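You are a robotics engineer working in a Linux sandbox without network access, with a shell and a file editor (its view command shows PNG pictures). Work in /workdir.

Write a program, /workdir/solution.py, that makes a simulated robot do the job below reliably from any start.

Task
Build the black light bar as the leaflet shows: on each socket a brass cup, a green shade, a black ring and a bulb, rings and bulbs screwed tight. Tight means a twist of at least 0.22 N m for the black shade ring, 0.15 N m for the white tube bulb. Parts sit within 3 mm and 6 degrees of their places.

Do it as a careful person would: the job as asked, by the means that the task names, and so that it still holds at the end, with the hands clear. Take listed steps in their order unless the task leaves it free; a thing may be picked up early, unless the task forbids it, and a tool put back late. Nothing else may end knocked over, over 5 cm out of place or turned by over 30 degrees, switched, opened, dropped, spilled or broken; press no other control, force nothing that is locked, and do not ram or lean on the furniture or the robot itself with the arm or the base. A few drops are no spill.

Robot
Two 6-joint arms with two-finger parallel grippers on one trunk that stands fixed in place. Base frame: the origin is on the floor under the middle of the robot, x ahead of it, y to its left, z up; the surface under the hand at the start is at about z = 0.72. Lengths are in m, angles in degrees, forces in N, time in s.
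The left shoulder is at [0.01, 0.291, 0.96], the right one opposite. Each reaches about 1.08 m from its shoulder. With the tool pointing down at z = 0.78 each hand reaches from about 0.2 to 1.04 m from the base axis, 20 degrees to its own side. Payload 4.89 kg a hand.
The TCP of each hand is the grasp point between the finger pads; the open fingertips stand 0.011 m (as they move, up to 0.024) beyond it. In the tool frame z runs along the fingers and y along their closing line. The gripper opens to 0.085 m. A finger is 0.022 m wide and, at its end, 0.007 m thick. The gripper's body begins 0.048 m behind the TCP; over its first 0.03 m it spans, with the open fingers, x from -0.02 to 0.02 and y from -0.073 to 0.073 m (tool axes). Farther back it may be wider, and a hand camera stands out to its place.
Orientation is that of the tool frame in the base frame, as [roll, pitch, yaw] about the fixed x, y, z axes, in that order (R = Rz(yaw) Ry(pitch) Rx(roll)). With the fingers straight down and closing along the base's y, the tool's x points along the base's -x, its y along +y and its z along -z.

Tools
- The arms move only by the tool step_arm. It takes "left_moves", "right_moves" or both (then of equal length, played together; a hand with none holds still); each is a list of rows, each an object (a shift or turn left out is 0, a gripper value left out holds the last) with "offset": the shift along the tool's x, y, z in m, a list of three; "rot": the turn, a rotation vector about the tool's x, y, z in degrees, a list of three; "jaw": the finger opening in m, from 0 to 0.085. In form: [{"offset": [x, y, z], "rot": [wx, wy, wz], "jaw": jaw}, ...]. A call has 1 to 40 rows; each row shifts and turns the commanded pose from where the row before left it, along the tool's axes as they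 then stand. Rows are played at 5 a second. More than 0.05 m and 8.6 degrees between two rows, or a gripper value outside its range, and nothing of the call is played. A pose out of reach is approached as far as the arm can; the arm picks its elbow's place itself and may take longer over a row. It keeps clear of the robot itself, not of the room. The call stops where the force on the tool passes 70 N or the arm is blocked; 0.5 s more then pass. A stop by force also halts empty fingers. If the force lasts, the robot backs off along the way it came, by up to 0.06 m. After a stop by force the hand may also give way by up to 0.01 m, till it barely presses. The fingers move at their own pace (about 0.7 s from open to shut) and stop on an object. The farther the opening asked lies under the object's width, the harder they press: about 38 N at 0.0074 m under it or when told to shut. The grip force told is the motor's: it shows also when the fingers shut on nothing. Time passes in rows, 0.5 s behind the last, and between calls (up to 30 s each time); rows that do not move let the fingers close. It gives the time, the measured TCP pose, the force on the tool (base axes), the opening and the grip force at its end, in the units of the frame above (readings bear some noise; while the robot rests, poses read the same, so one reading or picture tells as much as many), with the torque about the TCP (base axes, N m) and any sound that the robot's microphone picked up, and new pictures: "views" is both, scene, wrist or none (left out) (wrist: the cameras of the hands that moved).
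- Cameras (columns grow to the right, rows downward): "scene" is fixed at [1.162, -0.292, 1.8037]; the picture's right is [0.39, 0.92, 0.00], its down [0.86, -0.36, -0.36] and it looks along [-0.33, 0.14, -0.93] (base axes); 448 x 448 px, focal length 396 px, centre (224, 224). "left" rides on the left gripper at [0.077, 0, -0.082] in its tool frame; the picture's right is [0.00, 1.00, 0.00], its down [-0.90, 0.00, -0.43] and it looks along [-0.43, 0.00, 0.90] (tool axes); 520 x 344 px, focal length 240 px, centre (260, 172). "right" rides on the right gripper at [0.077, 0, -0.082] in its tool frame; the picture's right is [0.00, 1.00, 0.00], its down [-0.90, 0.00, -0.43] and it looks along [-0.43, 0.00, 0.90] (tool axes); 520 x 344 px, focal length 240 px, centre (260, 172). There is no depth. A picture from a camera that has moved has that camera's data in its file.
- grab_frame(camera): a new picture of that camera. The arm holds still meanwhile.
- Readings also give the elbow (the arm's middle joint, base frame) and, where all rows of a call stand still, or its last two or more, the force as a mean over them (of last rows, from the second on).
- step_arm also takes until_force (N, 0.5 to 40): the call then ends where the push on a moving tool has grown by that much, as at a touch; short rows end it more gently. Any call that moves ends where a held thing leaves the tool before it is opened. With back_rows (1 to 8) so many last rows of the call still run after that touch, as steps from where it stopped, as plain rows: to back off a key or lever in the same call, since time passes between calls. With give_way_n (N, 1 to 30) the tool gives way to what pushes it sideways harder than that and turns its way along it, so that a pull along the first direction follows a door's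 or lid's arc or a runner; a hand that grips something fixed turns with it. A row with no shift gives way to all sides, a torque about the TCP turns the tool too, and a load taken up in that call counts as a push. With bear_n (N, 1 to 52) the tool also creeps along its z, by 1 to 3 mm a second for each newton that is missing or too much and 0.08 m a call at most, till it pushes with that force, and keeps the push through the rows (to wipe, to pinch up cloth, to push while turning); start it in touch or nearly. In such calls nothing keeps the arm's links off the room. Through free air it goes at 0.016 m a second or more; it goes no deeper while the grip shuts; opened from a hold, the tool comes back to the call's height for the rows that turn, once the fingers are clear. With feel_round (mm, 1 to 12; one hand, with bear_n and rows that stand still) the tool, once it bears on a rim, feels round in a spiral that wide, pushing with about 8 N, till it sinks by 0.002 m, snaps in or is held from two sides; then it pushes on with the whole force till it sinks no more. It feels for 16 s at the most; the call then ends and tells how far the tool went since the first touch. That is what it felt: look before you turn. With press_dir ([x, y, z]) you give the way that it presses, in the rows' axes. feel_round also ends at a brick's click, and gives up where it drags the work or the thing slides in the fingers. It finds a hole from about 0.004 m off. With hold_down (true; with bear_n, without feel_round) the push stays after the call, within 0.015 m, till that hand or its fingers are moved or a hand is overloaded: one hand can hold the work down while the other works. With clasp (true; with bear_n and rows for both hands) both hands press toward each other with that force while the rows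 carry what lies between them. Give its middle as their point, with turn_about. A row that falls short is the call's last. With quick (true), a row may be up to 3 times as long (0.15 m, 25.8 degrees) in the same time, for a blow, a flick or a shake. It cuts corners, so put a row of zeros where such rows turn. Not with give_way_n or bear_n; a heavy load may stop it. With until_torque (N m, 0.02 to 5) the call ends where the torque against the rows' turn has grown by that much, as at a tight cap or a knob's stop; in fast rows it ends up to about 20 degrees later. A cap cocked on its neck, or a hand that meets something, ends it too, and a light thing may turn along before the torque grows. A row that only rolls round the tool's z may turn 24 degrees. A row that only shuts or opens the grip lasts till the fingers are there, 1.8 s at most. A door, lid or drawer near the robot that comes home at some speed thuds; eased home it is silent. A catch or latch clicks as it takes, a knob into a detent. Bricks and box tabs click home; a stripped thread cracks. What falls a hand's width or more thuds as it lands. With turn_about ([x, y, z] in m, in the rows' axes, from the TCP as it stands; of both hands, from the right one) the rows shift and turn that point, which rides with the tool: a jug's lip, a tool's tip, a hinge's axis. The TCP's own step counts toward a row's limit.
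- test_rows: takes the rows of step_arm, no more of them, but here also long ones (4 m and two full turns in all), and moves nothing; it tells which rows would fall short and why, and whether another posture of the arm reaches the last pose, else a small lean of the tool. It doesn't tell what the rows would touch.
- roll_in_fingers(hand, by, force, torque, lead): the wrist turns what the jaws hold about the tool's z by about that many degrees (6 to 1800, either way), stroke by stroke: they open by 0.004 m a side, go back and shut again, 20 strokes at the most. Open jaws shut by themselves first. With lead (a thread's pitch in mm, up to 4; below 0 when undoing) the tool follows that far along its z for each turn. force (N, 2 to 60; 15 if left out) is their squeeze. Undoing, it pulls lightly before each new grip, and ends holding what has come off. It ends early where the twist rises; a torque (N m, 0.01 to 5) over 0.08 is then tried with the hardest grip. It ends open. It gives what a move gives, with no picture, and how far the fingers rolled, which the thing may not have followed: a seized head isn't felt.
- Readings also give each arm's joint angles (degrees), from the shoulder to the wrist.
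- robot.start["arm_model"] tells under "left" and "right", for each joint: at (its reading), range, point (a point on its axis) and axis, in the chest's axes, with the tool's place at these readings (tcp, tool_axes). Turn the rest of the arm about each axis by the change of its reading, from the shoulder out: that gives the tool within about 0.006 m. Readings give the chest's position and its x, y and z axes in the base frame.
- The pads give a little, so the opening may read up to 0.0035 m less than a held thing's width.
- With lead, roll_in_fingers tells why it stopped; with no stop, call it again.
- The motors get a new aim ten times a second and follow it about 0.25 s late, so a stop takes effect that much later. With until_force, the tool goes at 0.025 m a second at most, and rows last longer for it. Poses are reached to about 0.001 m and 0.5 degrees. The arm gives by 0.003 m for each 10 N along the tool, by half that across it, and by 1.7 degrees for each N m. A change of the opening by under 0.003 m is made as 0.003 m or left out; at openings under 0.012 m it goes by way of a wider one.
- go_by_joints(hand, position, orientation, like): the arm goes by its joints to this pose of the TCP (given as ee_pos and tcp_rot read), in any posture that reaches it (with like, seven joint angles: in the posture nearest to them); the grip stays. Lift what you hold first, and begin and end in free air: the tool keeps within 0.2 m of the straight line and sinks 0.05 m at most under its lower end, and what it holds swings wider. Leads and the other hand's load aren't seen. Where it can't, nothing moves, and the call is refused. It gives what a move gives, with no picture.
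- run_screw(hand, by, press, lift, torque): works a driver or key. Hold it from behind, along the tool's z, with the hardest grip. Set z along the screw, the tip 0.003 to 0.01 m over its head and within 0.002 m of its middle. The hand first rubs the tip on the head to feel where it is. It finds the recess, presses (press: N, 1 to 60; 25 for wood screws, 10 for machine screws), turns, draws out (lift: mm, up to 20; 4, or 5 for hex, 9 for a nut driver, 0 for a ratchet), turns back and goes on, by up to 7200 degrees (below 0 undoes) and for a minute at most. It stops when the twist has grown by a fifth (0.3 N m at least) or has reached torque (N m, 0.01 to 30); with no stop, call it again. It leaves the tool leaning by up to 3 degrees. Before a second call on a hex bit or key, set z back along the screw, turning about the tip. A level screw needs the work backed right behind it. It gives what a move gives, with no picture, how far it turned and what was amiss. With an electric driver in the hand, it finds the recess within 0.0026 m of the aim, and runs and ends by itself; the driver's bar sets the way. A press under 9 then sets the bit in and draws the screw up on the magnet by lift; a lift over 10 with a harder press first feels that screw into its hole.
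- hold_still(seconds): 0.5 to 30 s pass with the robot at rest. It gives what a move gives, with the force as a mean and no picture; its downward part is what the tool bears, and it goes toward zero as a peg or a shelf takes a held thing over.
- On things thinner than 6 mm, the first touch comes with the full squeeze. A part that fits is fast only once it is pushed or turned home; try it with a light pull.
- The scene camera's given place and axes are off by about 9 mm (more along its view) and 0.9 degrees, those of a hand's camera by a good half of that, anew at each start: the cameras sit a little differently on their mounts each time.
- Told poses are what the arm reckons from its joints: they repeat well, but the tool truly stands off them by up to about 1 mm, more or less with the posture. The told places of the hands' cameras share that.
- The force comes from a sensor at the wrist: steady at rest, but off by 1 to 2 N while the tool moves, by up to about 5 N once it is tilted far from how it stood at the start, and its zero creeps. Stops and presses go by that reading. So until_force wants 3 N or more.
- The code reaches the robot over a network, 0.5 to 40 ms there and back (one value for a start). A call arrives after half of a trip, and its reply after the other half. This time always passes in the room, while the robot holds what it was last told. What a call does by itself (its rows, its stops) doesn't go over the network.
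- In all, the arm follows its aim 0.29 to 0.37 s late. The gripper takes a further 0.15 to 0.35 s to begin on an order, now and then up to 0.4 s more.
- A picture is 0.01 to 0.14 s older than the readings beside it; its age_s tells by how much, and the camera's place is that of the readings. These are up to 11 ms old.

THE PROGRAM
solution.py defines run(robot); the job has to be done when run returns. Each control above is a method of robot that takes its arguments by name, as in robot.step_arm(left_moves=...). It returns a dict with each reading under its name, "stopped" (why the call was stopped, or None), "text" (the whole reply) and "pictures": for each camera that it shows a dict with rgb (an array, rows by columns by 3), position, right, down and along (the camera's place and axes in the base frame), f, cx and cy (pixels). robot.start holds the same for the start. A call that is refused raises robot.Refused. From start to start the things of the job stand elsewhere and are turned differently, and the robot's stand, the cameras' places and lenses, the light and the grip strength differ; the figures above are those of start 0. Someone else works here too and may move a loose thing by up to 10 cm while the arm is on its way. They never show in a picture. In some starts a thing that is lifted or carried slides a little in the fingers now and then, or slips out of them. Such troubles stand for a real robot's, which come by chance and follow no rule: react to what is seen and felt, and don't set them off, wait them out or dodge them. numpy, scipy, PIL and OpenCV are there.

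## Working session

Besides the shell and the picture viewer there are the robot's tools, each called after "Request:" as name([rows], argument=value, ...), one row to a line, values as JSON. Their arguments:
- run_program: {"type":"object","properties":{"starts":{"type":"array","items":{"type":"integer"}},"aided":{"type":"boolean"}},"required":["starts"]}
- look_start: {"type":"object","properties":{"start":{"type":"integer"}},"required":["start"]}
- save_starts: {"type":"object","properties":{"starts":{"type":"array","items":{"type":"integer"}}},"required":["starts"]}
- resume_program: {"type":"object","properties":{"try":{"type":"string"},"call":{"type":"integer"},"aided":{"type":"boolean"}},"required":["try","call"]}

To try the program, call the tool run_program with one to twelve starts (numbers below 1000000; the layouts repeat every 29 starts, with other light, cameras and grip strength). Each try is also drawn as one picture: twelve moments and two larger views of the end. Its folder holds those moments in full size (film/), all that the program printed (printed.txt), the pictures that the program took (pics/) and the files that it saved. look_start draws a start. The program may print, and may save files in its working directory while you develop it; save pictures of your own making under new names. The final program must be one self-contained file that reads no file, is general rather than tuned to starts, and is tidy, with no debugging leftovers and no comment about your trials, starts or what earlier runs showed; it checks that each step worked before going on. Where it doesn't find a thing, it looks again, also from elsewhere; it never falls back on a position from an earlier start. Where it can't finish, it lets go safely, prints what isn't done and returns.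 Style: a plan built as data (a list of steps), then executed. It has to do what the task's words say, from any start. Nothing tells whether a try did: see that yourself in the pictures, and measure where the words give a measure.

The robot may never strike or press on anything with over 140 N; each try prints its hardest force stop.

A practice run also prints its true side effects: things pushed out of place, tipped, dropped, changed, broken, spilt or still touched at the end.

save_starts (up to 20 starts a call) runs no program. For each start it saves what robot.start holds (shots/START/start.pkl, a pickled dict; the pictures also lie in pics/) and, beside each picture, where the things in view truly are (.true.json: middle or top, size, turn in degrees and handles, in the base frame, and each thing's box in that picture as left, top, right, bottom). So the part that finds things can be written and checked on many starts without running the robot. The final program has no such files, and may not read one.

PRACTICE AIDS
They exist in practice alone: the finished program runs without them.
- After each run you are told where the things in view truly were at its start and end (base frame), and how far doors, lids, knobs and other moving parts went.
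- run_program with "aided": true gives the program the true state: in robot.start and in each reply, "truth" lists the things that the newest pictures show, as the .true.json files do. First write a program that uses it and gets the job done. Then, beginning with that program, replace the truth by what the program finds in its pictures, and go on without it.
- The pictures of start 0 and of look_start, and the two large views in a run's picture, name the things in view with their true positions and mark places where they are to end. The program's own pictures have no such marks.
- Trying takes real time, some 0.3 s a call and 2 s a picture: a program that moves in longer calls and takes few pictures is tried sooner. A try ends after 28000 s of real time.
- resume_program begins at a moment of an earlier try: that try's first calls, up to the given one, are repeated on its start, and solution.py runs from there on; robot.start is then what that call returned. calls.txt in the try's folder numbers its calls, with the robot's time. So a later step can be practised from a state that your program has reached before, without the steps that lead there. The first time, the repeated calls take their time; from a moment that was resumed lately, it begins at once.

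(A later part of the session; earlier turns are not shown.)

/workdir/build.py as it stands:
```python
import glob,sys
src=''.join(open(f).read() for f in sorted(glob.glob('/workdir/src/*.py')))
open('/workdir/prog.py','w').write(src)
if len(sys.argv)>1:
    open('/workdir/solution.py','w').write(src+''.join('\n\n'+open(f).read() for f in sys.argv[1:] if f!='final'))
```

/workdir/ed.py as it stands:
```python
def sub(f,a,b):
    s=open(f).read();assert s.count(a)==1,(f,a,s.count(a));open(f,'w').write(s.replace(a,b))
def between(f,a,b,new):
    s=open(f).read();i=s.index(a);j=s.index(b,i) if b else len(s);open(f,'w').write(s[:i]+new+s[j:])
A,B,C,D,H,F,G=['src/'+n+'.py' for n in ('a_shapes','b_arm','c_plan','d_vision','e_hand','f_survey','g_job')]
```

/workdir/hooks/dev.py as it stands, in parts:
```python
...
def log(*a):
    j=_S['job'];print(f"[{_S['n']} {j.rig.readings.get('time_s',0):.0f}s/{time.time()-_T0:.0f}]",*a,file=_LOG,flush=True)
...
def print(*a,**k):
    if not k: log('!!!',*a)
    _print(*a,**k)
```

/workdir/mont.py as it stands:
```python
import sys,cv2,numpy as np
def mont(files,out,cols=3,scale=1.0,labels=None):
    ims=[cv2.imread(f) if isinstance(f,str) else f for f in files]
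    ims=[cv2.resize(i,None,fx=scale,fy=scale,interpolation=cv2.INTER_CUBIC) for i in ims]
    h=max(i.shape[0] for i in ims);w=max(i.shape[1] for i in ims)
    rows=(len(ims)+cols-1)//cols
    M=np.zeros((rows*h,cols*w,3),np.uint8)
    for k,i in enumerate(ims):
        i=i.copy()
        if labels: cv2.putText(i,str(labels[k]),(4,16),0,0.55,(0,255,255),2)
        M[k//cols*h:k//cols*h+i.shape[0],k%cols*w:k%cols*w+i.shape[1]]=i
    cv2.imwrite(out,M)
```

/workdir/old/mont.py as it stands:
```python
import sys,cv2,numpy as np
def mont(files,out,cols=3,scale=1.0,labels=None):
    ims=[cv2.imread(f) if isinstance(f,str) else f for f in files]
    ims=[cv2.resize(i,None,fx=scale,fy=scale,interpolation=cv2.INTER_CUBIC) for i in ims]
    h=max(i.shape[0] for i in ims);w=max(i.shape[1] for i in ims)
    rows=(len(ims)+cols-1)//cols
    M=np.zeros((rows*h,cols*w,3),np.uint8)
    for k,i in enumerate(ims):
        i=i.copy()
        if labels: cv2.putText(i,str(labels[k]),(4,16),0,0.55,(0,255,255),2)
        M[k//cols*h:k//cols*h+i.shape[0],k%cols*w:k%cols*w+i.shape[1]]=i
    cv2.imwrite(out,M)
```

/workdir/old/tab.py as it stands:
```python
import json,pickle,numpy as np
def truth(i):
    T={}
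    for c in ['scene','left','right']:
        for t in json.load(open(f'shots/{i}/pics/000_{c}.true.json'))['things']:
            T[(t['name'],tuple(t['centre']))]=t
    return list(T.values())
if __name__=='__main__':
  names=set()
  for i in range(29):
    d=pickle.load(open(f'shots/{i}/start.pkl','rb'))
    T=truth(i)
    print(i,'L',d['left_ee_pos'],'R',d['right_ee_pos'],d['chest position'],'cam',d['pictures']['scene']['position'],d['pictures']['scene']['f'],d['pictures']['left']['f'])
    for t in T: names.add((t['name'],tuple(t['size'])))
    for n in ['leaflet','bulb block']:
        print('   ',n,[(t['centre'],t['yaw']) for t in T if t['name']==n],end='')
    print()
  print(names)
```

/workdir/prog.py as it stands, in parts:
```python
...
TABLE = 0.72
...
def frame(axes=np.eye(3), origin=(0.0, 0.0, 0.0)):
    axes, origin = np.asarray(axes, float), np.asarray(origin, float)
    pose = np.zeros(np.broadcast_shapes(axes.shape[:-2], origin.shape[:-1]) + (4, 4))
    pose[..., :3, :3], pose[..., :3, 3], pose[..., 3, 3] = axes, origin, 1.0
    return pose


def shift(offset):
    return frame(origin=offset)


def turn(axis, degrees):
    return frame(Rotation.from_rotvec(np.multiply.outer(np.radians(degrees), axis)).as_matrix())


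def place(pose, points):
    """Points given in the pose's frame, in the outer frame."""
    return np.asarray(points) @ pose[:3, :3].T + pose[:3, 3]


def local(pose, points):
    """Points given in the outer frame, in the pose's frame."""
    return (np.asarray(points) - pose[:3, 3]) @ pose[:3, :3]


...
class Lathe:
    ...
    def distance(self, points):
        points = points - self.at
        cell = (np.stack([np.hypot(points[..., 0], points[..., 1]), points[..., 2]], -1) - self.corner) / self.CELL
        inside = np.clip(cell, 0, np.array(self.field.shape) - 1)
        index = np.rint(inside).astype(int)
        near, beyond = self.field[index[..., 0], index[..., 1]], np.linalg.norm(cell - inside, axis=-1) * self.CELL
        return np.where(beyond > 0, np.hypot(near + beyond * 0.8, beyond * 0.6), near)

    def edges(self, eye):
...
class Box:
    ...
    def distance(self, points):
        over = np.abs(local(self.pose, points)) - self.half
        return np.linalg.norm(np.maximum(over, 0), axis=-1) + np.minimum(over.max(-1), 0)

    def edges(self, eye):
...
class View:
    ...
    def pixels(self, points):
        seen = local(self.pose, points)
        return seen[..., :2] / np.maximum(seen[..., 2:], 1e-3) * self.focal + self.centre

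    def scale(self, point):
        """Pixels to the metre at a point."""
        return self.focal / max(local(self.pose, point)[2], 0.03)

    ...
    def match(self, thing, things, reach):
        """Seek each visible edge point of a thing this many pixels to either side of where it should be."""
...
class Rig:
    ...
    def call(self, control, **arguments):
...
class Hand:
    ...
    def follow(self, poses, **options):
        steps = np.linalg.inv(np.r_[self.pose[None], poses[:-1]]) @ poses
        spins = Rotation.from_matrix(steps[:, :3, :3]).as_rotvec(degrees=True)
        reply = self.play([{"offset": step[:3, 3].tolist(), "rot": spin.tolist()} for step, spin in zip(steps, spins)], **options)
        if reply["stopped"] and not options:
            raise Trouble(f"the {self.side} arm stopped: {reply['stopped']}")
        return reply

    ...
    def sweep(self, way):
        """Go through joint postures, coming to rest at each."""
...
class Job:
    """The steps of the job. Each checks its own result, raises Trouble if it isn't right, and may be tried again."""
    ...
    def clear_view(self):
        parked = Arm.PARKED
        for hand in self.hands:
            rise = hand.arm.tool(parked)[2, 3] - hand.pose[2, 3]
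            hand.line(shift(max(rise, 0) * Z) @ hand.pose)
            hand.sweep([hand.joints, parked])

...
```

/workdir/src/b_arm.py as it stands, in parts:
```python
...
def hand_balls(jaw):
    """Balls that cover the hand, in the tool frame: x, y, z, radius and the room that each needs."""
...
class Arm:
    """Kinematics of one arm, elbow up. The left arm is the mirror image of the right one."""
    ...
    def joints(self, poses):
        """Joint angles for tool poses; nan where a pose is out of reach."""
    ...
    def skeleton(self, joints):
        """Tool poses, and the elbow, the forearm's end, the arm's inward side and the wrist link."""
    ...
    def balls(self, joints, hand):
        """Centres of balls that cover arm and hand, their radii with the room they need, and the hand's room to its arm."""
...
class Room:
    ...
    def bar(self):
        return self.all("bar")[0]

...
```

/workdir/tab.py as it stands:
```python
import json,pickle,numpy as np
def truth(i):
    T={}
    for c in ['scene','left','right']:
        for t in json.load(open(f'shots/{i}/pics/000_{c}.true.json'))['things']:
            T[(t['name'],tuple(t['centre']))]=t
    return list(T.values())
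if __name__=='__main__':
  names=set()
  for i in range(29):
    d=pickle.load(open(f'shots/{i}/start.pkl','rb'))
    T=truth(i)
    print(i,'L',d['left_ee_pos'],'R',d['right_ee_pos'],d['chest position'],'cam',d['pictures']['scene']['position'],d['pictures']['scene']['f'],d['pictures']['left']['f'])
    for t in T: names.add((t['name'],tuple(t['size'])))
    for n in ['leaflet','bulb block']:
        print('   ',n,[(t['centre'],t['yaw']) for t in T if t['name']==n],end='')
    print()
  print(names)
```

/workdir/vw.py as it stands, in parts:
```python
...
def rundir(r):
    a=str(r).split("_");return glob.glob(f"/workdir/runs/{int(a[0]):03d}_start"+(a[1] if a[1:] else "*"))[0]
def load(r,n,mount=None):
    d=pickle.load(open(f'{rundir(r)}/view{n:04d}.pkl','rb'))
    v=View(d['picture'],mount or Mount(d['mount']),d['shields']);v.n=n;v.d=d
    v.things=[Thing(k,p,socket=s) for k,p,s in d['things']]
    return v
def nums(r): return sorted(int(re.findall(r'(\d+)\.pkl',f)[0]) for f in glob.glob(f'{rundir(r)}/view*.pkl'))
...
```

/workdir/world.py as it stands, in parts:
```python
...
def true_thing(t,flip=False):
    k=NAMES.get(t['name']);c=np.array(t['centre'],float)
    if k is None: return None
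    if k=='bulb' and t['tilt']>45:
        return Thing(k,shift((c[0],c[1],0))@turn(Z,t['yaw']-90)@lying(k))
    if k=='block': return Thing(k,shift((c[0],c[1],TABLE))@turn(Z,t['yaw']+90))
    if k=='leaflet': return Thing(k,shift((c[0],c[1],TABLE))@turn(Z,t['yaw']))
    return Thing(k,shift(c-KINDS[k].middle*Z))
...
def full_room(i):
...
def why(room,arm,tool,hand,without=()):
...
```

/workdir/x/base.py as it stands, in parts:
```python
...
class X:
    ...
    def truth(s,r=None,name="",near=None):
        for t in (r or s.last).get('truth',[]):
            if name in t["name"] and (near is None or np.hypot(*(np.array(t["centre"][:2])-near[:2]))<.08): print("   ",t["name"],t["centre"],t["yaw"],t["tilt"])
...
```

```bash
cd /workdir && cat > ua.py <<'E'
from vw import *
import ast
d=pickle.load(open('shots/7/start.pkl','rb'))
arms=[Arm(s,np.array(d['arm_model'][s]['point'][0])+d['chest position']) for s in ('left','right')]
out=[]
for rd in sorted(glob.glob('runs/02[48]_start*')):
    r=f"{int(rd[5:8])}_{rd.split('start')[1]}";ns=nums(r)
    if len(ns)<20: continue
    s=int(rd.split('start')[1])
    leaf=[true_thing(t) for t in truth(s%29) if t['name']=='leaflet']
    if not leaf: continue
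    leaf=leaf[0];P=[]
    for n in ns:
        dd=pickle.load(open(f'{rd}/view{n:04d}.pkl','rb'))
        P+=[(n,k,h[1],'') for k,h in enumerate(dd['hands'])]
    for l in open(rd+'/log.txt'):
        m=re.match(r"\[(\d+) .*?(?:\((left|right) hand\)|'hand': '(left|right)').*?(\[[-\d., ]+\]) (\[[-\d., ]+\]) F",l)
        if m: P.append((int(m[1]),int((m[2] or m[3])=='right'),frame(Rotation.from_euler('xyz',ast.literal_eval(m[5]),degrees=True).as_matrix(),ast.literal_eval(m[4])),'BLOCK' if 'blocked' in l else ''))
    for n,k,T,tag in P:
        q=arms[k].joints(T)
        if np.isnan(q).any(): continue
        c,rr,_=arms[k].balls(q,hand_balls(.07));dist=leaf.distance(c[:15])-rr[:15]+.005
        out.append((dist[:7].min(),dist[7:].min(),r,n,k,q,local(leaf.pose,c[dist[:7].argmin()]),dist[:7].argmin(),tag))
out.sort(key=lambda o:o[0])
for o in out[:28]: print(f'{o[0]*1000:.0f} {o[1]*1000:.0f}',*o[2:5],o[5].round(),o[6],*o[7:])
print()
out.sort(key=lambda o:-o[5][1])
for o in out[:12]: print(f'{o[0]*1000:.0f} {o[1]*1000:.0f}',*o[2:5],o[5].round(),o[6],*o[7:])
print()
out.sort(key=lambda o:o[1])
for o in out[:8]: print(f'{o[0]*1000:.0f} {o[1]*1000:.0f}',*o[2:5],o[5].round(),o[6],*o[7:])
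E
OMP_NUM_THREADS=1 python3 ua.py
```

```text
21 37 24_29 99 1 [ 13.  76.  39. 151.  86. 164.] [-0.1945  0.0765  0.3408] 5 
21 37 24_29 108 1 [ 13.  76.  39. 151.  86. 164.] [-0.1943  0.0767  0.3409] 5 
21 37 24_39 176 1 [ 22.  77.   9. 100.  88.  -8.] [-0.1412  0.0825  0.3393] 4 
22 38 24_29 117 1 [ 13.  76.  39. 151.  86. 164.] [-0.1947  0.0768  0.342 ] 5 
22 37 24_29 126 1 [ 13.  76.  39. 151.  86. 164.] [-0.1942  0.0771  0.342 ] 5 
23 38 24_29 90 1 [ 13.  76.  40. 152.  86. 164.] [-0.1948  0.0769  0.3427] 5 
25 46 28_80 335 1 [ 15.  76.  11.  87.  90. -57.] [-0.0781  0.0739  0.3462] 4 
27 68 28_86 124 1 [-8. 75. 31. 68. 46. 42.] [-0.2022  0.0509  0.3511] 5 
30 75 24_32 52 1 [21. 74. 11. 93. 89. -9.] [-0.0422  0.0553  0.354 ] 5 
30 44 28_80 338 1 [15. 75. 19. 93. 90. 73.] [-0.078   0.0753  0.3513] 4 
31 44 28_58 218 1 [ 22.  75.  12. 101.  88.  -8.] [-0.2011  0.0843  0.3485] 4 
31 45 28_80 339 1 [15. 75. 19. 93. 90. 73.] [-0.078   0.0754  0.3518] 4 
33 152 28_65 117 1 [  -9.   75.   33.  135.  115. -138.] [-0.2391  0.0338  0.3507] 6 BLOCK
33 155 28_65 129 1 [ -9.  75.  36. 140. 113.  37.] [-0.2443  0.0325  0.3492] 6 BLOCK
34 156 28_65 178 1 [ -9.  75.  36. 139. 113.  37.] [-0.2442  0.0327  0.35  ] 6 BLOCK
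34 156 28_65 84 1 [ -9.  75.  36. 140. 113.  36.] [-0.2449  0.0325  0.3497] 6 BLOCK
34 156 28_65 165 1 [  -9.   75.   37.  140.  113. -143.] [-0.2442  0.0328  0.3506] 6 BLOCK
35 137 28_66 219 0 [  16.   80.    7.   89.   89. -153.] [0.2661 0.1119 0.3108] 6 
35 23 24_37 249 0 [ 26.  88.  16. 165.  65. 167.] [0.263  0.1305 0.2533] 5 
36 138 28_66 221 0 [ 16.  80.   8.  89.  89. -90.] [0.2665 0.1121 0.3135] 6 
37 32 24_37 252 0 [ 26.  85.  19. 164.  65. 166.] [0.2635 0.1319 0.277 ] 5 
37 138 28_66 220 0 [ 16.  80.   8.  89.  89. -87.] [0.2665 0.1124 0.3144] 6 
38 73 28_75 175 1 [21. 73. 14. 94. 90. -3.] [-0.2047  0.0446  0.3624] 4 
39 50 28_68 247 1 [ 22.  74.  14. 103.  88.  -7.] [-0.1411  0.0875  0.3566] 4 
40 152 24_39 190 0 [  16.   78.   13.   94.   90. -152.] [0.269  0.1001 0.3285] 6 
40 127 28_59 207 1 [  -9.   72.   21.   88.   85. -131.] [-0.1809  0.0822  0.3545] 3 
41 142 24_37 173 0 [ 16.  79.   4.  84.  89. -32.] [0.2671 0.1131 0.32  ] 6 
43 155 24_39 187 0 [ 16.  78.   8.  86.  90. -62.] [0.2685 0.1013 0.3319] 6 

35 23 24_37 249 0 [ 26.  88.  16. 165.  65. 167.] [0.263  0.1305 0.2533] 5 
37 32 24_37 252 0 [ 26.  85.  19. 164.  65. 166.] [0.2635 0.1319 0.277 ] 5 
44 83 28_58 231 0 [  16.   83.    3.   87.   90. -141.] [0.2028 0.1516 0.2949] 6 
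51 93 28_58 238 0 [ 16.  81.   0.  81.  89. 112.] [0.2043 0.1532 0.3099] 6 
35 137 28_66 219 0 [  16.   80.    7.   89.   89. -153.] [0.2661 0.1119 0.3108] 6 
52 89 28_58 232 0 [ 16.  80.   8.  88.  90. 112.] [0.2041 0.1538 0.3127] 6 
36 138 28_66 221 0 [ 16.  80.   8.  89.  89. -90.] [0.2665 0.1121 0.3135] 6 
37 138 28_66 220 0 [ 16.  80.   8.  89.  89. -87.] [0.2665 0.1124 0.3144] 6 
54 90 28_58 233 0 [ 16.  80.   8.  88.  89. 112.] [0.204  0.1545 0.3158] 6 
54 96 28_58 245 0 [ 16.  80.   2.  82.  89. 112.] [0.2045 0.1542 0.3161] 6 
54 96 28_58 254 0 [ 16.  80.   2.  82.  89. 112.] [0.2045 0.1542 0.3161] 6 
41 142 24_37 173 0 [ 16.  79.   4.  84.  89. -32.] [0.2671 0.1131 0.32  ] 6 

35 23 24_37 249 0 [ 26.  88.  16. 165.  65. 167.] [0.263  0.1305 0.2533] 5 
78 29 28_80 189 1 [  3.  68.  69. 178.  46. 140.] [-0.1611  0.0774  0.3997] 4 
37 32 24_37 252 0 [ 26.  85.  19. 164.  65. 166.] [0.2635 0.1319 0.277 ] 5 
185 32 28_80 186 1 [  4.  52.  90. 183.  46. 141.] [-0.0431  0.1884  0.4606] 3 
231 32 28_80 115 1 [ 45.  54.  67. 153.  58. 117.] [0.0622 0.235  0.49  ] 4 
112 33 24_37 10 0 [  32.   71.   38.  152.   92. -156.] [0.2989 0.1414 0.381 ] 4 
89 34 24_37 52 1 [ 21.  71.  40. 131.  91.   3.] [-0.1516  0.1437  0.3815] 4 
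65 34 24_37 246 0 [ 28.  78.  23. 163.  67. 168.] [0.2575 0.1482 0.329 ] 5 
```

```bash
cd /workdir && python3 - <<'E'
import cv2,numpy as np
a=cv2.imread('runs/028_start65/film/09_465s.png');print(a.shape)
b=cv2.imread('runs/028_start65/film/10_627s.png')
h,w=a.shape[:2]
f=lambda im:cv2.resize(im[:h*6//10,:],None,fx=1000/w,fy=1000/w,interpolation=cv2.INTER_CUBIC)
cv2.imwrite('v/a.png',np.vstack([f(a),f(b)]))
E
grep -n "met something\|blocked" runs/024_start29/log.txt runs/024_start39/log.txt | cut -c1-250 | head; sed -n '/^\[8[6-9] /,/^\[100 /p' runs/024_start29/log.txt | cut -c1-250
```

```text
(400, 640, 3)
runs/024_start29/log.txt:73:[90 304s/421] !!! Trouble with 'move the parts that the shades would shut in': the fingers met something on the way down to the bulb.
runs/024_start29/log.txt:88:[99 345s/456] !!! Trouble with 'move the parts that the shades would shut in': the fingers met something on the way down to the bulb.
runs/024_start29/log.txt:103:[108 386s/481] !!! Trouble with 'move the parts that the shades would shut in': the fingers met something on the way down to the bulb.
runs/024_start29/log.txt:118:[117 427s/521] !!! Trouble with 'move the parts that the shades would shut in': the fingers met something on the way down to the bulb.
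runs/024_start29/log.txt:133:[126 469s/553] !!! Trouble with 'move the parts that the shades would shut in': the fingers met something on the way down to the bulb.
[88 298s/419]     refit bulb True 0.76 [ 1.0097 -0.039   0.742 ] [-1.3  0.   0. ] tilt 93/93
[90 304s/421]     step_arm {'until_force': 7} stopped in row 15 (right hand): TOUCH [0.9885, -0.0482, 0.7564] [172.8, -35.5, 32.9] F [1.0, 0.9, -0.3] jaw 0.0605 {}
[90 304s/421] !!! Trouble with 'move the parts that the shades would shut in': the fingers met something on the way down to the bulb.
[94 321s/426]     bar 0.76 [ 0.8993 -0.1101  0.7569] 89.88
[94 321s/427]     refit shade True 0.85 [ 0.7671 -0.1056  0.742 ] [ 0.1  0.4 -0. ] tilt 0/0
[94 321s/427]     refit shade True 0.80 [ 0.7495 -0.2618  0.742 ] [ 0.5  0.2 -0. ] tilt 0/0
[94 321s/427]     refit shade True 0.76 [0.7523 0.0422 0.742 ] [0.3 1.2 0. ] tilt 0/0
[94 321s/427]     refit bulb True 0.82 [ 1.0099 -0.0401  0.742 ] [-1.1 -1.1  0. ] tilt 93/93
[94 321s/427]     refit bulb True 0.84 [0.7647 0.266  0.742 ] [1.7 1.  0. ] tilt 93/93
[94 321s/428]     refit bulb True 0.74 [0.9766 0.3167 0.742 ] [ 0.6 -0.3 -0. ] tilt 93/93
[94 321s/428]     refit ring True 0.82 [ 0.8052 -0.4743  0.728 ] [-0.8  0.7 -0. ] tilt 0/0
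[94 321s/428]     refit ring True 0.80 [ 0.7242 -0.3903  0.728 ] [0.2 0.7 0. ] tilt 0/0
[94 321s/428]     refit ring True 0.75 [ 0.9765 -0.4132  0.728 ] [-1.5 -0.2  0. ] tilt 0/0
[94 321s/428]    stock [('shade', [0.767, -0.106, 0.742]), ('shade', [0.749, -0.262, 0.742]), ('shade', [0.752, 0.042, 0.742]), ('bulb', [1.01, -0.04, 0.742]), ('bulb', [0.765, 0.266, 0.742]), ('bulb', [0.977, 0.317, 0.742]), ('ring', [0.805, -0.474,
[94 321s/450]   early bulb [ 1.0099 -0.0401  0.742 ] right cost 5.9 [ 0.632  -0.3798  0.7499]
[97 339s/454]     refit bulb True 0.75 [ 1.01  -0.039  0.742] [-1.  0.  0.] tilt 93/93
[99 345s/456]     step_arm {'until_force': 7} stopped in row 16 (right hand): TOUCH [0.9898, -0.0483, 0.7561] [172.5, -35.4, 33.2] F [1.3, 0.9, -0.4] jaw 0.0612 {}
[99 345s/456] !!! Trouble with 'move the parts that the shades would shut in': the fingers met something on the way down to the bulb.
[103 362s/462]     bar 0.75 [ 0.8992 -0.1103  0.7569] 89.88
[103 362s/462]     refit shade True 0.85 [ 0.7671 -0.1056  0.742 ] [ 0.1  0.4 -0. ] tilt 0/0
[103 362s/462]     refit shade True 0.80 [ 0.7494 -0.2618  0.742 ] [ 0.4  0.2 -0. ] tilt 0/0
[103 362s/463]     refit shade True 0.75 [0.7523 0.0422 0.742 ] [0.3 1.2 0. ] tilt 0/0
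[103 362s/463]     refit bulb True 0.82 [ 1.0099 -0.0401  0.742 ] [-1.1 -1.1  0. ] tilt 93/93
[103 362s/463]     refit bulb True 0.82 [0.7648 0.266  0.742 ] [ 1.8  1.  -0. ] tilt 93/93
[103 362s/463]     refit bulb True 0.75 [0.9766 0.3167 0.742 ] [ 0.6 -0.3 -0. ] tilt 93/93
[103 362s/463]     refit ring True 0.83 [ 0.8051 -0.4744  0.728 ] [-0.9  0.6 -0. ] tilt 0/0
[103 362s/463]     refit ring True 0.77 [ 0.7242 -0.3903  0.728 ] [0.2 0.7 0. ] tilt 0/0
[103 362s/463]     refit ring True 0.75 [ 0.9765 -0.4133  0.728 ] [-1.5 -0.3  0. ] tilt 0/0
[103 362s/463]    stock [('shade', [0.767, -0.106, 0.742]), ('shade', [0.749, -0.262, 0.742]), ('shade', [0.752, 0.042, 0.742]), ('bulb', [1.01, -0.04, 0.742]), ('bulb', [0.765, 0.266, 0.742]), ('bulb', [0.977, 0.317, 0.742]), ('ring', [0.805, -0.474
[103 362s/475]   early bulb [ 1.0099 -0.0401  0.742 ] right cost 5.9 [ 0.632  -0.3798  0.7499]
[106 380s/479]     refit bulb True 0.72 [ 1.0101 -0.0389  0.742 ] [-0.9  0.1  0. ] tilt 93/93
[108 386s/481]     step_arm {'until_force': 7} stopped in row 16 (right hand): TOUCH [0.9897, -0.0493, 0.7557] [172.5, -35.2, 32.7] F [0.5, -0.2, -0.8] jaw 0.0612 {}
[108 386s/481] !!! Trouble with 'move the parts that the shades would shut in': the fingers met something on the way down to the bulb.
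[112 403s/487]     bar 0.74 [ 0.8993 -0.1102  0.7569] 89.89
[112 403s/487]     refit shade True 0.86 [ 0.7671 -0.1056  0.742 ] [ 0.1  0.4 -0. ] tilt 0/0
[112 403s/487]     refit shade True 0.81 [ 0.7494 -0.2618  0.742 ] [ 0.4  0.2 -0. ] tilt 0/0
[112 403s/488]     refit shade True 0.75 [0.7523 0.0422 0.742 ] [0.3 1.2 0. ] tilt 0/0
[112 403s/488]     refit bulb True 0.82 [ 1.0099 -0.0401  0.742 ] [-1.1 -1.1  0. ] tilt 93/93
[112 403s/488]     refit bulb True 0.82 [0.7647 0.266  0.742 ] [ 1.7  1.  -0. ] tilt 93/93
[112 403s/488]     refit bulb True 0.75 [0.9765 0.3167 0.742 ] [ 0.5 -0.3 -0. ] tilt 93/93
[112 403s/488]     refit ring True 0.80 [ 0.8051 -0.4742  0.728 ] [-0.9  0.8 -0. ] tilt 0/0
[112 403s/488]     refit ring True 0.79 [ 0.7243 -0.3902  0.728 ] [0.3 0.8 0. ] tilt 0/0
[112 403s/488]     refit ring True 0.74 [ 0.9765 -0.4133  0.728 ] [-1.5 -0.3  0. ] tilt 0/0
[112 403s/488]    stock [('shade', [0.767, -0.106, 0.742]), ('shade', [0.749, -0.262, 0.742]), ('shade', [0.752, 0.042, 0.742]), ('bulb', [1.01, -0.04, 0.742]), ('bulb', [0.765, 0.266, 0.742]), ('bulb', [0.977, 0.317, 0.742]), ('ring', [0.805, -0.474
[112 403s/514]   early bulb [ 1.0099 -0.0401  0.742 ] right cost 5.9 [ 0.632  -0.3798  0.7499]
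[115 421s/519]     refit bulb True 0.73 [ 1.0099 -0.0388  0.742 ] [-1.1  0.2  0. ] tilt 93/93
[117 427s/521]     step_arm {'until_force': 7} stopped in row 16 (right hand): TOUCH [0.9891, -0.049, 0.7562] [172.5, -35.3, 33.1] F [1.0, 1.2, 0.3] jaw 0.0612 {}
[117 427s/521] !!! Trouble with 'move the parts that the shades would shut in': the fingers met something on the way down to the bulb.
[121 444s/527]     bar 0.74 [ 0.8993 -0.1102  0.7569] 89.89
[121 444s/528]     refit shade True 0.87 [ 0.7671 -0.1056  0.742 ] [ 0.1  0.4 -0. ] tilt 0/0
[121 444s/528]     refit shade True 0.80 [ 0.7494 -0.2618  0.742 ] [ 0.4  0.2 -0. ] tilt 0/0
[121 444s/528]     refit shade True 0.74 [0.7523 0.0422 0.742 ] [0.3 1.2 0. ] tilt 0/0
[121 444s/528]     refit bulb True 0.82 [ 1.0099 -0.0401  0.742 ] [-1.1 -1.1  0. ] tilt 93/93
[121 444s/528]     refit bulb True 0.83 [0.7647 0.266  0.742 ] [ 1.7  1.  -0. ] tilt 93/93
[121 444s/528]     refit bulb True 0.74 [0.9766 0.3167 0.742 ] [ 0.6 -0.3 -0. ] tilt 93/93
[121 444s/529]     refit ring True 0.83 [ 0.8052 -0.4744  0.728 ] [-0.8  0.6 -0. ] tilt 0/0
[121 444s/529]     refit ring True 0.78 [ 0.7242 -0.3902  0.728 ] [0.2 0.8 0. ] tilt 0/0
[121 444s/529]     refit ring True 0.75 [ 0.9766 -0.4131  0.728 ] [-1.4 -0.1  0. ] tilt 0/0
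[121 444s/529]    stock [('shade', [0.767, -0.106, 0.742]), ('shade', [0.749, -0.262, 0.742]), ('shade', [0.752, 0.042, 0.742]), ('bulb', [1.01, -0.04, 0.742]), ('bulb', [0.765, 0.266, 0.742]), ('bulb', [0.977, 0.317, 0.742]), ('ring', [0.805, -0.474
[121 444s/544]   early bulb [ 1.0099 -0.0401  0.742 ] right cost 5.9 [ 0.632  -0.3798  0.7499]
[124 463s/550]     refit bulb True 0.77 [ 1.0098 -0.0391  0.742 ] [-1.2 -0.1  0. ] tilt 93/93
[126 469s/553]     step_arm {'until_force': 7} stopped in row 16 (right hand): TOUCH [0.9888, -0.0483, 0.7561] [172.5, -35.4, 32.9] F [0.5, 0.0, -1.4] jaw 0.0612 {}
[126 469s/553] !!! Trouble with 'move the parts that the shades would shut in': the fingers met something on the way down to the bulb.
[129 486s/561] !!! Not done: move the parts that the shades would shut in; put on the first shade; put on the second shade; put on the third shade; put on the first ring; screw the first ring tight; put on the second ring; screw the second ring tight
```

View /workdir/v/a.png

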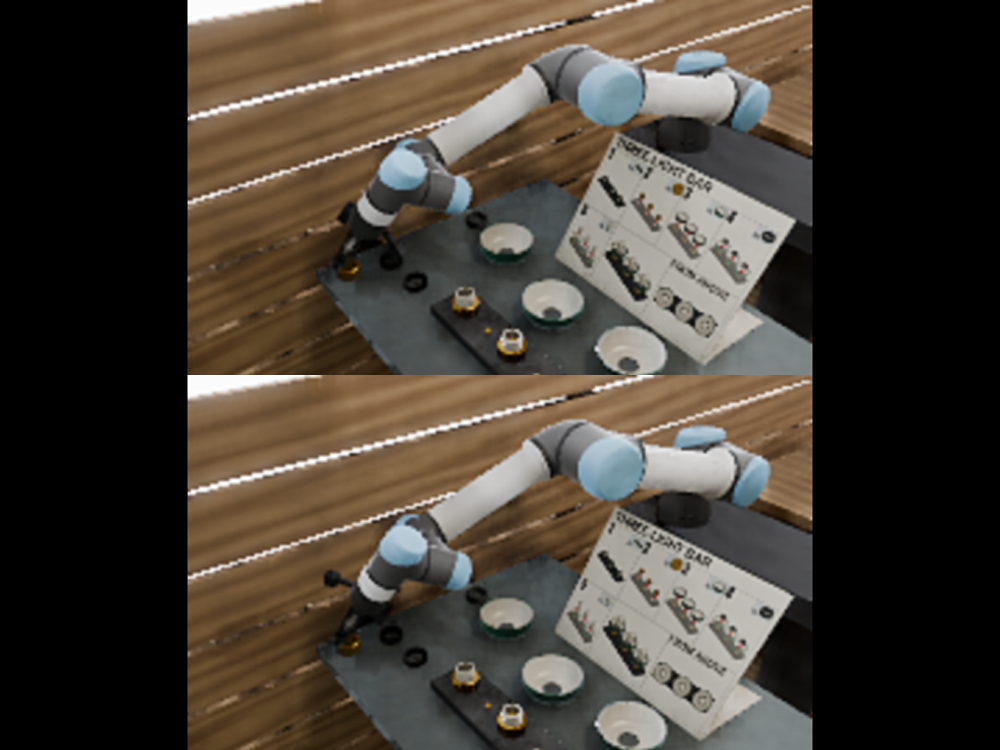

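```bash
cd /workdir && python3 - <<'E'
from vw import *
d=pickle.load(open('shots/65/start.pkl','rb'))
arms=[Arm(s,np.array(d['arm_model'][s]['point'][0])+d['chest position']) for s in ('left','right')]
v=load('28_65',90)
T=frame(Rotation.from_euler('xyz',[179.4, 36.1, 127.9],degrees=True).as_matrix(),[1.024, -0.5393, 0.7796])
q=arms[1].joints(T);c,r,_=arms[1].balls(q,hand_balls(.07))
a=cv2.imread('runs/028_start65/film/09_465s.png')[:,120:520]
S=4.5;k=400/448*S
im=cv2.resize(a,None,fx=S,fy=S,interpolation=cv2.INTER_CUBIC)
for p,rr in zip(c[:22],r):
    u=(v.pixels(p)+.5)*k;cv2.circle(im,(int(u[0]),int(u[1])),int((rr-.005)*v.scale(p)*k),(0,0,255),1)
leaf=[t for t in v.things if t.kind=='leaflet'][0]
for p in leaf.edges(v.eye).points:
    u=(v.pixels(p)+.5)*k;cv2.circle(im,(int(u[0]),int(u[1])),2,(0,255,0),-1)
cv2.imwrite('v/a.png',im[50:1100,500:1800])
print(d['arm_model']['right'])
E
```

```text
{'at': [-18.66, -3.51, 0.0, 106.78, 103.37, 89.98, -18.64], 'range': [[-170.0, 170.0], [-95.0, 112.0], [0.0, 0.0], [2.0, 164.0], [-66.0, 273.0], [-170.0, 170.0], [-175.0, 175.0]], 'point': [[0.06, -0.42, 0.0], [0.1042, -0.2893, 0.0], [0.1042, -0.2893, 0.0], [0.0376, -0.405, 0.4242], [0.3991, -0.5271, 0.3342], [0.4397, -0.4068, 0.3342], [0.5346, -0.4388, 0.2344]], 'axis': [[0.0, 0.0, 1.0], [0.32, 0.9474, 0.0], [0.0, 0.0, 0.0], [0.32, 0.9474, 0.0], [-0.32, -0.9474, 0.0], [-0.9474, 0.32, -0.0017], [0.0017, -0.0002, -1.0]], 'slides': [False, False, False, False, False, False, False], 'tcp': [0.5349, -0.4389, 0.0923], 'tool_axes': [[-1.0, 0.0004, -0.0017], [0.0004, 1.0, -0.0002], [0.0017, -0.0002, -1.0]]}
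```

View /workdir/v/a.png

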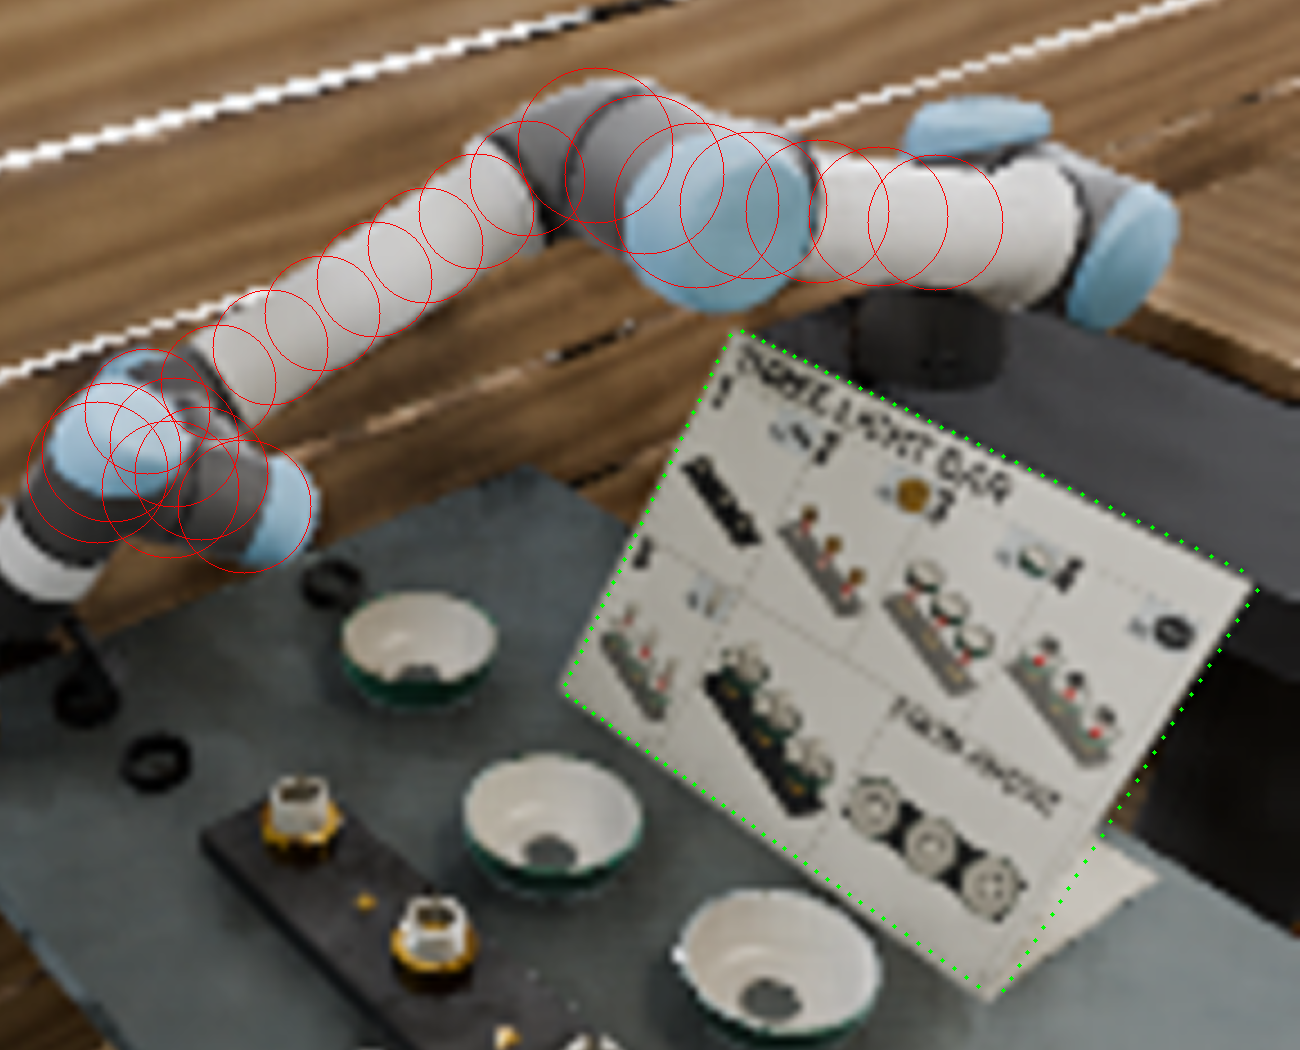

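```bash
cd /workdir && python3 - <<'E'
from vw import *
for rd in sorted(glob.glob('runs/02[48]_start*')):
    r=f"{int(rd[5:8])}_{rd.split('start')[1]}";last=None;out=[]
    for n in nums(r):
        dd=pickle.load(open(f'{rd}/view{n:04d}.pkl','rb'))
        for t in dd['truth']:
            if t['name']=='leaflet':
                c=np.r_[t['centre'],t['yaw']/1000,t['tilt']/1000]
                if last is not None and abs(c-last[1]).max()>0.0011: out.append((last[0],n,((c-last[1])*1000).round()))
                last=(n,c)
    print(r,'last seen',last and last[0],out[:4])
E
```

```text
24_29 last seen 124 []
24_30 last seen 312 [(5, 5, array([   5., -884.,    0.,    2.,    0.])), (5, 6, array([ -5., 884.,   0.,  -2.,   0.])), (6, 6, array([   5., -884.,    0.,    2.,    0.])), (6, 7, array([ -5., 884.,   0.,  -2.,   0.]))]
24_32 last seen 337 []
24_35 last seen 11 []
24_36 last seen 536 []
24_37 last seen 344 []
24_39 last seen 234 []
24_43 last seen 356 []
24_46 last seen 243 []
24_51 last seen 134 [(6, 6, array([ 17., 945.,   0.,  -1.,   0.])), (6, 7, array([ -17., -945.,    0.,    1.,    0.])), (7, 7, array([ 17., 945.,   0.,  -1.,   0.])), (7, 10, array([ -17., -945.,    0.,    1.,    0.]))]
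24_54 last seen 19 []
24_57 last seen 113 [(6, 6, array([-38., 920.,   0.,   0.,   0.])), (6, 7, array([  38., -920.,    0.,    0.,    0.])), (7, 7, array([-38., 920.,   0.,   0.,   0.])), (7, 10, array([  38., -920.,    0.,    0.,    0.]))]
28_58 last seen 275 []
28_59 last seen 313 [(5, 5, array([   5., -884.,    0.,    2.,    0.])), (5, 7, array([ -5., 884.,   0.,  -2.,   0.])), (7, 7, array([   5., -884.,    0.,    2.,    0.])), (7, 10, array([ -5., 884.,   0.,  -2.,   0.]))]
28_64 last seen 622 [(89, 92, array([28.,  7.,  0.,  5.,  0.])), (102, 108, array([ 66.,  10.,   0., -17.,   0.])), (108, 110, array([  37., -207.,    0.,   13.,    0.])), (113, 113, array([-142., -684.,    0.,   -1.,    0.]))]
28_65 last seen 154 [(79, 102, array([ 2., -2.,  0.,  0.,  0.])), (108, 147, array([ 3.,  0.,  0., -1.,  0.]))]
28_66 last seen 216 []
28_68 last seen 361 []
28_69 last seen 324 []
28_72 last seen 315 []
28_75 last seen 310 []
28_80 last seen 430 [(7, 7, array([ 17., 945.,   0.,  -1.,   0.])), (7, 10, array([ -17., -945.,    0.,    1.,    0.])), (10, 10, array([ 17., 945.,   0.,  -1.,   0.])), (10, 14, array([ -17., -945.,    0.,    1.,    0.]))]
28_83 last seen 338 []
28_86 last seen 369 [(5, 5, array([-38., 920.,   0.,   0.,   0.])), (7, 7, array([  38., -920.,    0.,    0.,    0.])), (10, 10, array([-38., 920.,   0.,   0.,   0.])), (10, 13, array([  38., -920.,    0.,    0.,    0.]))]
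```

```bash
cd /workdir && python3 - <<'E'
from vw import *
for r in ('28_59','28_80','28_86','28_65','24_30','24_51'):
    rd=rundir(r);last=None;out=[]
    for n in nums(r):
        dd=pickle.load(open(f'{rd}/view{n:04d}.pkl','rb'))
        for t in dd['truth']:
            if t['name']=='leaflet' and abs(t['centre'][1])<.45:
                c=np.r_[t['centre'],t['yaw']/1000,t['tilt']/1000]
                if last is not None and abs(c-last[1]).max()>0.0011: out.append((last[0],n,((c-last[1])*1000).round()))
                last=(n,c)
    print(r,'last seen',last,out[:6])
E
awk -F'[][ ]' '$2>=120 && $2<=128' runs/028_start86/log.txt | cut -c1-200
```

```text
28_59 last seen (313, array([ 0.499, -0.154,  0.853,  0.093,  0.   ])) [(197, 214, array([3., 0., 0., 1., 0.]))]
28_80 last seen (430, array([ 0.506, -0.222,  0.853,  0.087,  0.   ])) [(311, 326, array([-18.,  -7.,   0.,  -4.,   0.]))]
28_86 last seen (369, array([ 0.529, -0.19 ,  0.853,  0.09 ,  0.   ])) []
28_65 last seen (154, array([ 0.523, -0.096,  0.853,  0.09 ,  0.   ])) [(79, 102, array([ 2., -2.,  0.,  0.,  0.])), (108, 147, array([ 3.,  0.,  0., -1.,  0.]))]
24_30 last seen (312, array([ 0.496, -0.154,  0.853,  0.092,  0.   ])) []
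24_51 last seen (134, array([ 0.524, -0.215,  0.853,  0.091,  0.   ])) []
[121 398s/462]     hold cup 0.76 slide [-1.0713 -0.5335  0.8449] 0.9deg err [-0.1 -0.5 -0.4] tilt 1/1
[121 398s/462]     bar 0.93 [ 0.85   -0.2115  0.7566] 89.94
[124 407s/469]     step_arm {'until_force': 6} stopped in row 22 (right hand): TOUCH [0.8567, -0.2245, 0.7677] [179.8, -55.4, 114.2] F [-1.8, 0.4, 2.6] jaw 0.0523 {'the right upper arm leant on someth
[124 407s/469]     insert True [ 0.3359 -0.0967  0.6917] [-1.8  0.4  2.6]
[127 414s/472]     seating cup 1 0.84 0.0271 [ 0.1 -1.2  2.1] tilt 2/0
[127 414s/472] move the parts that the shades would shut in
[127 414s/481]   early bulb [ 0.9515 -0.1704  0.742 ] right cost 3.7 [ 0.6878 -0.5049  0.7513]
```

```bash
cd /workdir && grep -ho "the [a-z]* [a-z ]* leant on something, up to [0-9]* N" runs/*/log.txt | sort | uniq -c | sort -k1n | head -20
cat > hooks/x.py <<'E'
def run(robot):
    job=Job(robot);job.clear_view();hand=job.hands[1];arm=hand.arm
    def leaf():
        r=job.rig.call('grab_frame',camera='scene')
        t=[t for t in r['truth'] if t['name']=='leaflet' and abs(t['centre'][1])<.45][0]
        return np.r_[t['centre'],t['yaw']/1000,t['tilt']/1000]
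    def report(q,c):
        P=shift((c[0],c[1],TABLE))@turn(Z,c[3]*1000);edge=place(P,np.c_[np.linspace(-.21,.21,200),np.full(200,.052),np.full(200,.265)])
        tool,elbow,end,inward,link=arm.skeleton(q);out=[]
        for name,a,b in (('upper',arm.base+.138*inward,elbow+.138*inward),('elbow',elbow,elbow+.15*inward),('fore',elbow+.007*inward,end+.007*inward),('w1',end-.013*inward,end+.09*inward),('w2',end+.134*inward,end+.134*inward+.1*link)):
            t=np.clip((edge-a)@(b-a)/((b-a)@(b-a)),0,1);d=np.linalg.norm(a+t[:,None]*(b-a)-edge,axis=1);k=d.argmin();out.append(f'{name} {d[k]*1000:.0f}@{t[k]:.2f}')
        return out
    def Q(q1,q2,q3,lift=70,q5=90): return np.array([q1,q2,q3,q2+q3+lift,q5,0.])
    probes=[('upper',lambda s:Q(0,71+s*.3,15)),('upper end',lambda s:Q(12,73+s*.3,12)),('fore near',lambda s:Q(32,73+s*.3,22)),
            ('fore mid',lambda s:Q(42,50,72+s*.5)),('fore far',lambda s:Q(42,35,95+s*.4)),('wrist',lambda s:Q(30,15,116+s*.35,80))]
    for name,f in probes:
        up=f(0).copy();up[1]-=25;up[3]-=25
        hand.sweep([hand.joints,up,f(0)]);c0=leaf()
        for s in range(1,40):
            r=hand.follow(arm.tool(f(s))[None],until_force=30);c=leaf()
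            lean=[k for k in r if 'leant' in k]
            if lean or r['stopped'] or np.abs(c-c0).max()>.0011:
                log(name,s,lean,r['stopped'],(c-c0)*1000,hand.joints,report(hand.joints,c0));break
        else: log(name,'nothing',report(hand.joints,c0))
        hand.sweep([hand.joints,f(0),up])
E
python3 - <<'E'
from world import *
room=full_room(7);arm=room.arms[1]
def Q(q1,q2,q3,lift=70,q5=90): return np.array([q1,q2,q3,q2+q3+lift,q5,0.])
probes=[('upper',lambda s:Q(0,71+s*.3,15)),('upper end',lambda s:Q(12,73+s*.3,12)),('fore near',lambda s:Q(32,73+s*.3,22)),
        ('fore mid',lambda s:Q(42,50,72+s*.5)),('fore far',lambda s:Q(42,35,95+s*.4)),('wrist',lambda s:Q(30,15,116+s*.35,80))]
for n,f in probes:
    for s in (0,20,39): print(n,s,why(room,arm,arm.tool(f(s)),hand_balls(.085)))
E
```

```text
      1 the left forearm leant on something, up to 54 N
      1 the left forearm leant on something, up to 56 N
      1 the left forearm leant on something, up to 66 N
      1 the right forearm leant on something, up to 13 N
      1 the right upper arm leant on something, up to 35 N
      1 the right upper arm leant on something, up to 72 N
      1 the right upper arm leant on something, up to 75 N
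      1 the right upper arm leant on something, up to 76 N
      2 the left forearm leant on something, up to 68 N
      2 the right upper arm leant on something, up to 74 N
upper 0 [  0.  71.  15. 156.  90.   0.] leaflet:-13:49.3 own:-1:71.6 bound0:-5:154.0
upper 20 [  0.  77.  15. 162.  90.   0.] leaflet:-13:6.3 own:-1:71.6 bound0:-5:154.0
upper 39 [  0.  83.  15. 168.  90.   0.] leaflet:-13:-33.4 own:-1:71.6 bar:-2:104.9
upper end 0 [ 12.  73.  12. 155.  90.   0.] leaflet:-15:37.0 own:-1:71.6 table:-19:230.8
upper end 20 [ 12.  79.  12. 161.  90.   0.] leaflet:-15:-7.2 own:-1:71.6 bar:-2:182.9
upper end 39 [ 12.  85.  12. 167.  90.   0.] leaflet:-15:-48.2 own:-1:71.6 bar:-2:104.0
fore near 0 [ 32.  73.  22. 165.  90.   0.] leaflet:-11:42.9 own:-1:71.6 bulb:34:165.4
fore near 20 [ 32.  79.  22. 171.  90.  -0.] leaflet:-11:-4.1 own:-1:71.6 bulb:34:80.9
fore near 39 [ 32.  85.  22. 177.  90.   0.] leaflet:-12:-43.5 bulb:34:7.9 shade:-3:65.3
fore mid 0 [ 42.  50.  72. 192.  90.   0.] leaflet:-2:-24.7 own:-1:71.6 shade:-5:228.1
fore mid 20 [ 42.  50.  82. 202.  90.   0.] leaflet:-3:-44.1 own:-1:67.7 table:-2:184.9
fore mid 39 [ 42.  50.  92. 212.  90.  -0.] leaflet:-5:-50.0 own:-1:62.0 table:-2:140.4
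fore far 0 [ 42.  35.  95. 200.  90.   0.] leaflet:-5:18.0 own:-1:68.8 table:-2:270.2
fore far 20 [ 42.  35. 103. 208.  90.  -0.] leaflet:34:-28.3 own:-1:64.1 table:-2:230.8
fore far 39 [ 42.  35. 111. 216.  90.  -0.] leaflet:-5:-3.0 own:-1:59.6 table:-2:198.7
wrist 0 [ 30.  15. 116. 211.  90.   0.] own:-1:62.3 leaflet:-5:85.0 bound0:-15:228.3
wrist 20 [ 30.  15. 123. 218.  90.   0.] own:-1:58.2 leaflet:34:58.5 bound0:-15:228.3
wrist 39 [ 30.  15. 130. 225.  90.  -0.] leaflet:34:45.6 own:-1:54.3 bound0:-15:228.3
```

```bash
cd /workdir && grep -H "up to 13 N" runs/*/log.txt | cut -c1-330; python3 - <<'E'
from world import *
from ed import sub
room=full_room(7);arm=room.arms[1]
def Q(q1,q2,q3,lift=70,q5=90): return np.array([q1,q2,q3,q2+q3+lift,q5,0.])
probes=[('fore mid',lambda s:Q(25,55,62+s*.6)),('wrist',lambda s:Q(25,21+s*.3,110,80)),('wrist2',lambda s:Q(14,11+s*.35,112,-45,150))]
for n,f in probes:
    for s in (0,20,39): print(n,s,why(room,arm,arm.tool(f(s)),hand_balls(.085)))
sub('hooks/x.py',"('fore mid',lambda s:Q(42,50,72+s*.5)),('fore far',lambda s:Q(42,35,95+s*.4)),('wrist',lambda s:Q(30,15,116+s*.35,80))]","('fore mid',lambda s:Q(25,55,62+s*.6)),('wrist',lambda s:Q(25,21+s*.3,110,80))]")
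sub('hooks/x.py',"Q(0,71+s*.3,15)","Q(0,69+s*.3,15)")
sub('hooks/x.py',"Q(12,73+s*.3,12)","Q(12,70+s*.3,12)")
sub('hooks/x.py',"Q(32,73+s*.3,22)","Q(32,72+s*.3,22)")
E
python3 build.py hooks/dev.py hooks/x.py
```

```text
runs/026_start29/log.txt:[93 320s/6]     step_arm {'until_force': 5} stopped in row 34 (right hand): TOUCH [0.9641, -0.2602, 0.7846] [-179.6, 59.7, -179.5] F [1.5, 0.2, -3.2] jaw 0.0304 {'the right forearm leant on something, up to 13 N': ''}
fore mid 0 [ 25.  55.  62. 187.  90.   0.] own:-1:71.6 leaflet:-9:94.3 bulb:34:176.0
fore mid 20 [ 25.  55.  74. 199.  90.   0.] leaflet:-2:35.2 own:-1:69.4 bulb:6:141.0
fore mid 39 [ 25.  55.  85. 210.  90.   0.] leaflet:-2:-35.6 own:-1:62.7 shade:34:70.8
wrist 0 [ 25.  21. 110. 211.  90.   0.] leaflet:-5:61.2 own:-1:62.3 bound0:-15:238.5
wrist 20 [ 25.  27. 110. 217.  90.  -0.] leaflet:-4:14.1 own:-1:58.8 bound0:-15:255.7
wrist 39 [ 25.  33. 110. 223.  90.   0.] leaflet:-4:-32.4 own:-1:55.4 table:-2:219.1
wrist2 0 [ 14.  11. 112.  78. 150.   0.] own:-1:-15.7 leaflet:14:6.4 bound0:-15:195.0
wrist2 20 [ 14.  18. 112.  85. 150.   0.] leaflet:28:-23.9 own:-1:-15.7 table:2:194.5
wrist2 39 [ 14.  25. 112.  92. 150.   0.] leaflet:28:-36.4 own:-1:-15.7 table:2:143.5
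```

```bash
cd /workdir && python3 - <<'E'
from world import *
from ed import sub
room=full_room(7);arm=room.arms[1]
def Q(q1,q2,q3,lift=70,q5=90): return np.array([q1,q2,q3,q2+q3+lift,q5,0.])
probes=[('fore mid',lambda s:Q(38,57+s*.3,50))]
for n,f in probes:
    for s in (0,20,30,39): print(n,s,why(room,arm,arm.tool(f(s)),hand_balls(.085)))
sub('hooks/x.py',"Q(25,55,62+s*.6)","Q(38,57+s*.3,50)")
E
python3 build.py hooks/dev.py hooks/x.py
```

```text
fore mid 0 [ 38.  57.  50. 177.  90.   0.] leaflet:-2:64.9 own:-1:71.6 bulb:34:229.1
fore mid 20 [ 38.  63.  50. 183.  90.  -0.] leaflet:-2:31.6 own:-1:71.6 bulb:34:164.4
fore mid 30 [ 38.  66.  50. 186.  90.   0.] leaflet:-2:14.3 own:-1:71.6 bulb:34:138.6
fore mid 39 [ 38.  69.  50. 189.  90.  -0.] leaflet:-2:-2.3 own:-1:71.6 shade:-5:108.8
```

```bash
cd /workdir && python3 - <<'E'
from world import *
from ed import sub
room=full_room(7);arm=room.arms[1]
def Q(q1,q2,q3,lift=70,q5=90): return np.array([q1,q2,q3,q2+q3+lift,q5,0.])
probes=[('fore mid',lambda s:Q(44,67+s*.3,22,70,30))]
for n,f in probes:
    for s in (0,20,30,39): print(n,s,why(room,arm,arm.tool(f(s)),hand_balls(.085)))
sub('hooks/x.py',"Q(38,57+s*.3,50)","Q(44,67+s*.3,22)")
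E
python3 build.py hooks/dev.py hooks/x.py
```

```text
fore mid 0 [ 44.  67.  22. 159.  30.   0.] leaflet:-9:95.5 own:-1:95.9 bound2:19:196.2
fore mid 20 [ 44.  73.  22. 165.  30.  -0.] leaflet:-9:35.7 own:-1:95.9 bound2:19:140.0
fore mid 30 [ 44.  76.  22. 168.  30.  -0.] leaflet:-9:7.3 own:-1:95.9 bound2:15:124.9
fore mid 39 [ 44.  79.  22. 171.  30.   0.] leaflet:-10:-18.2 own:-1:95.9 bound2:15:119.6
```

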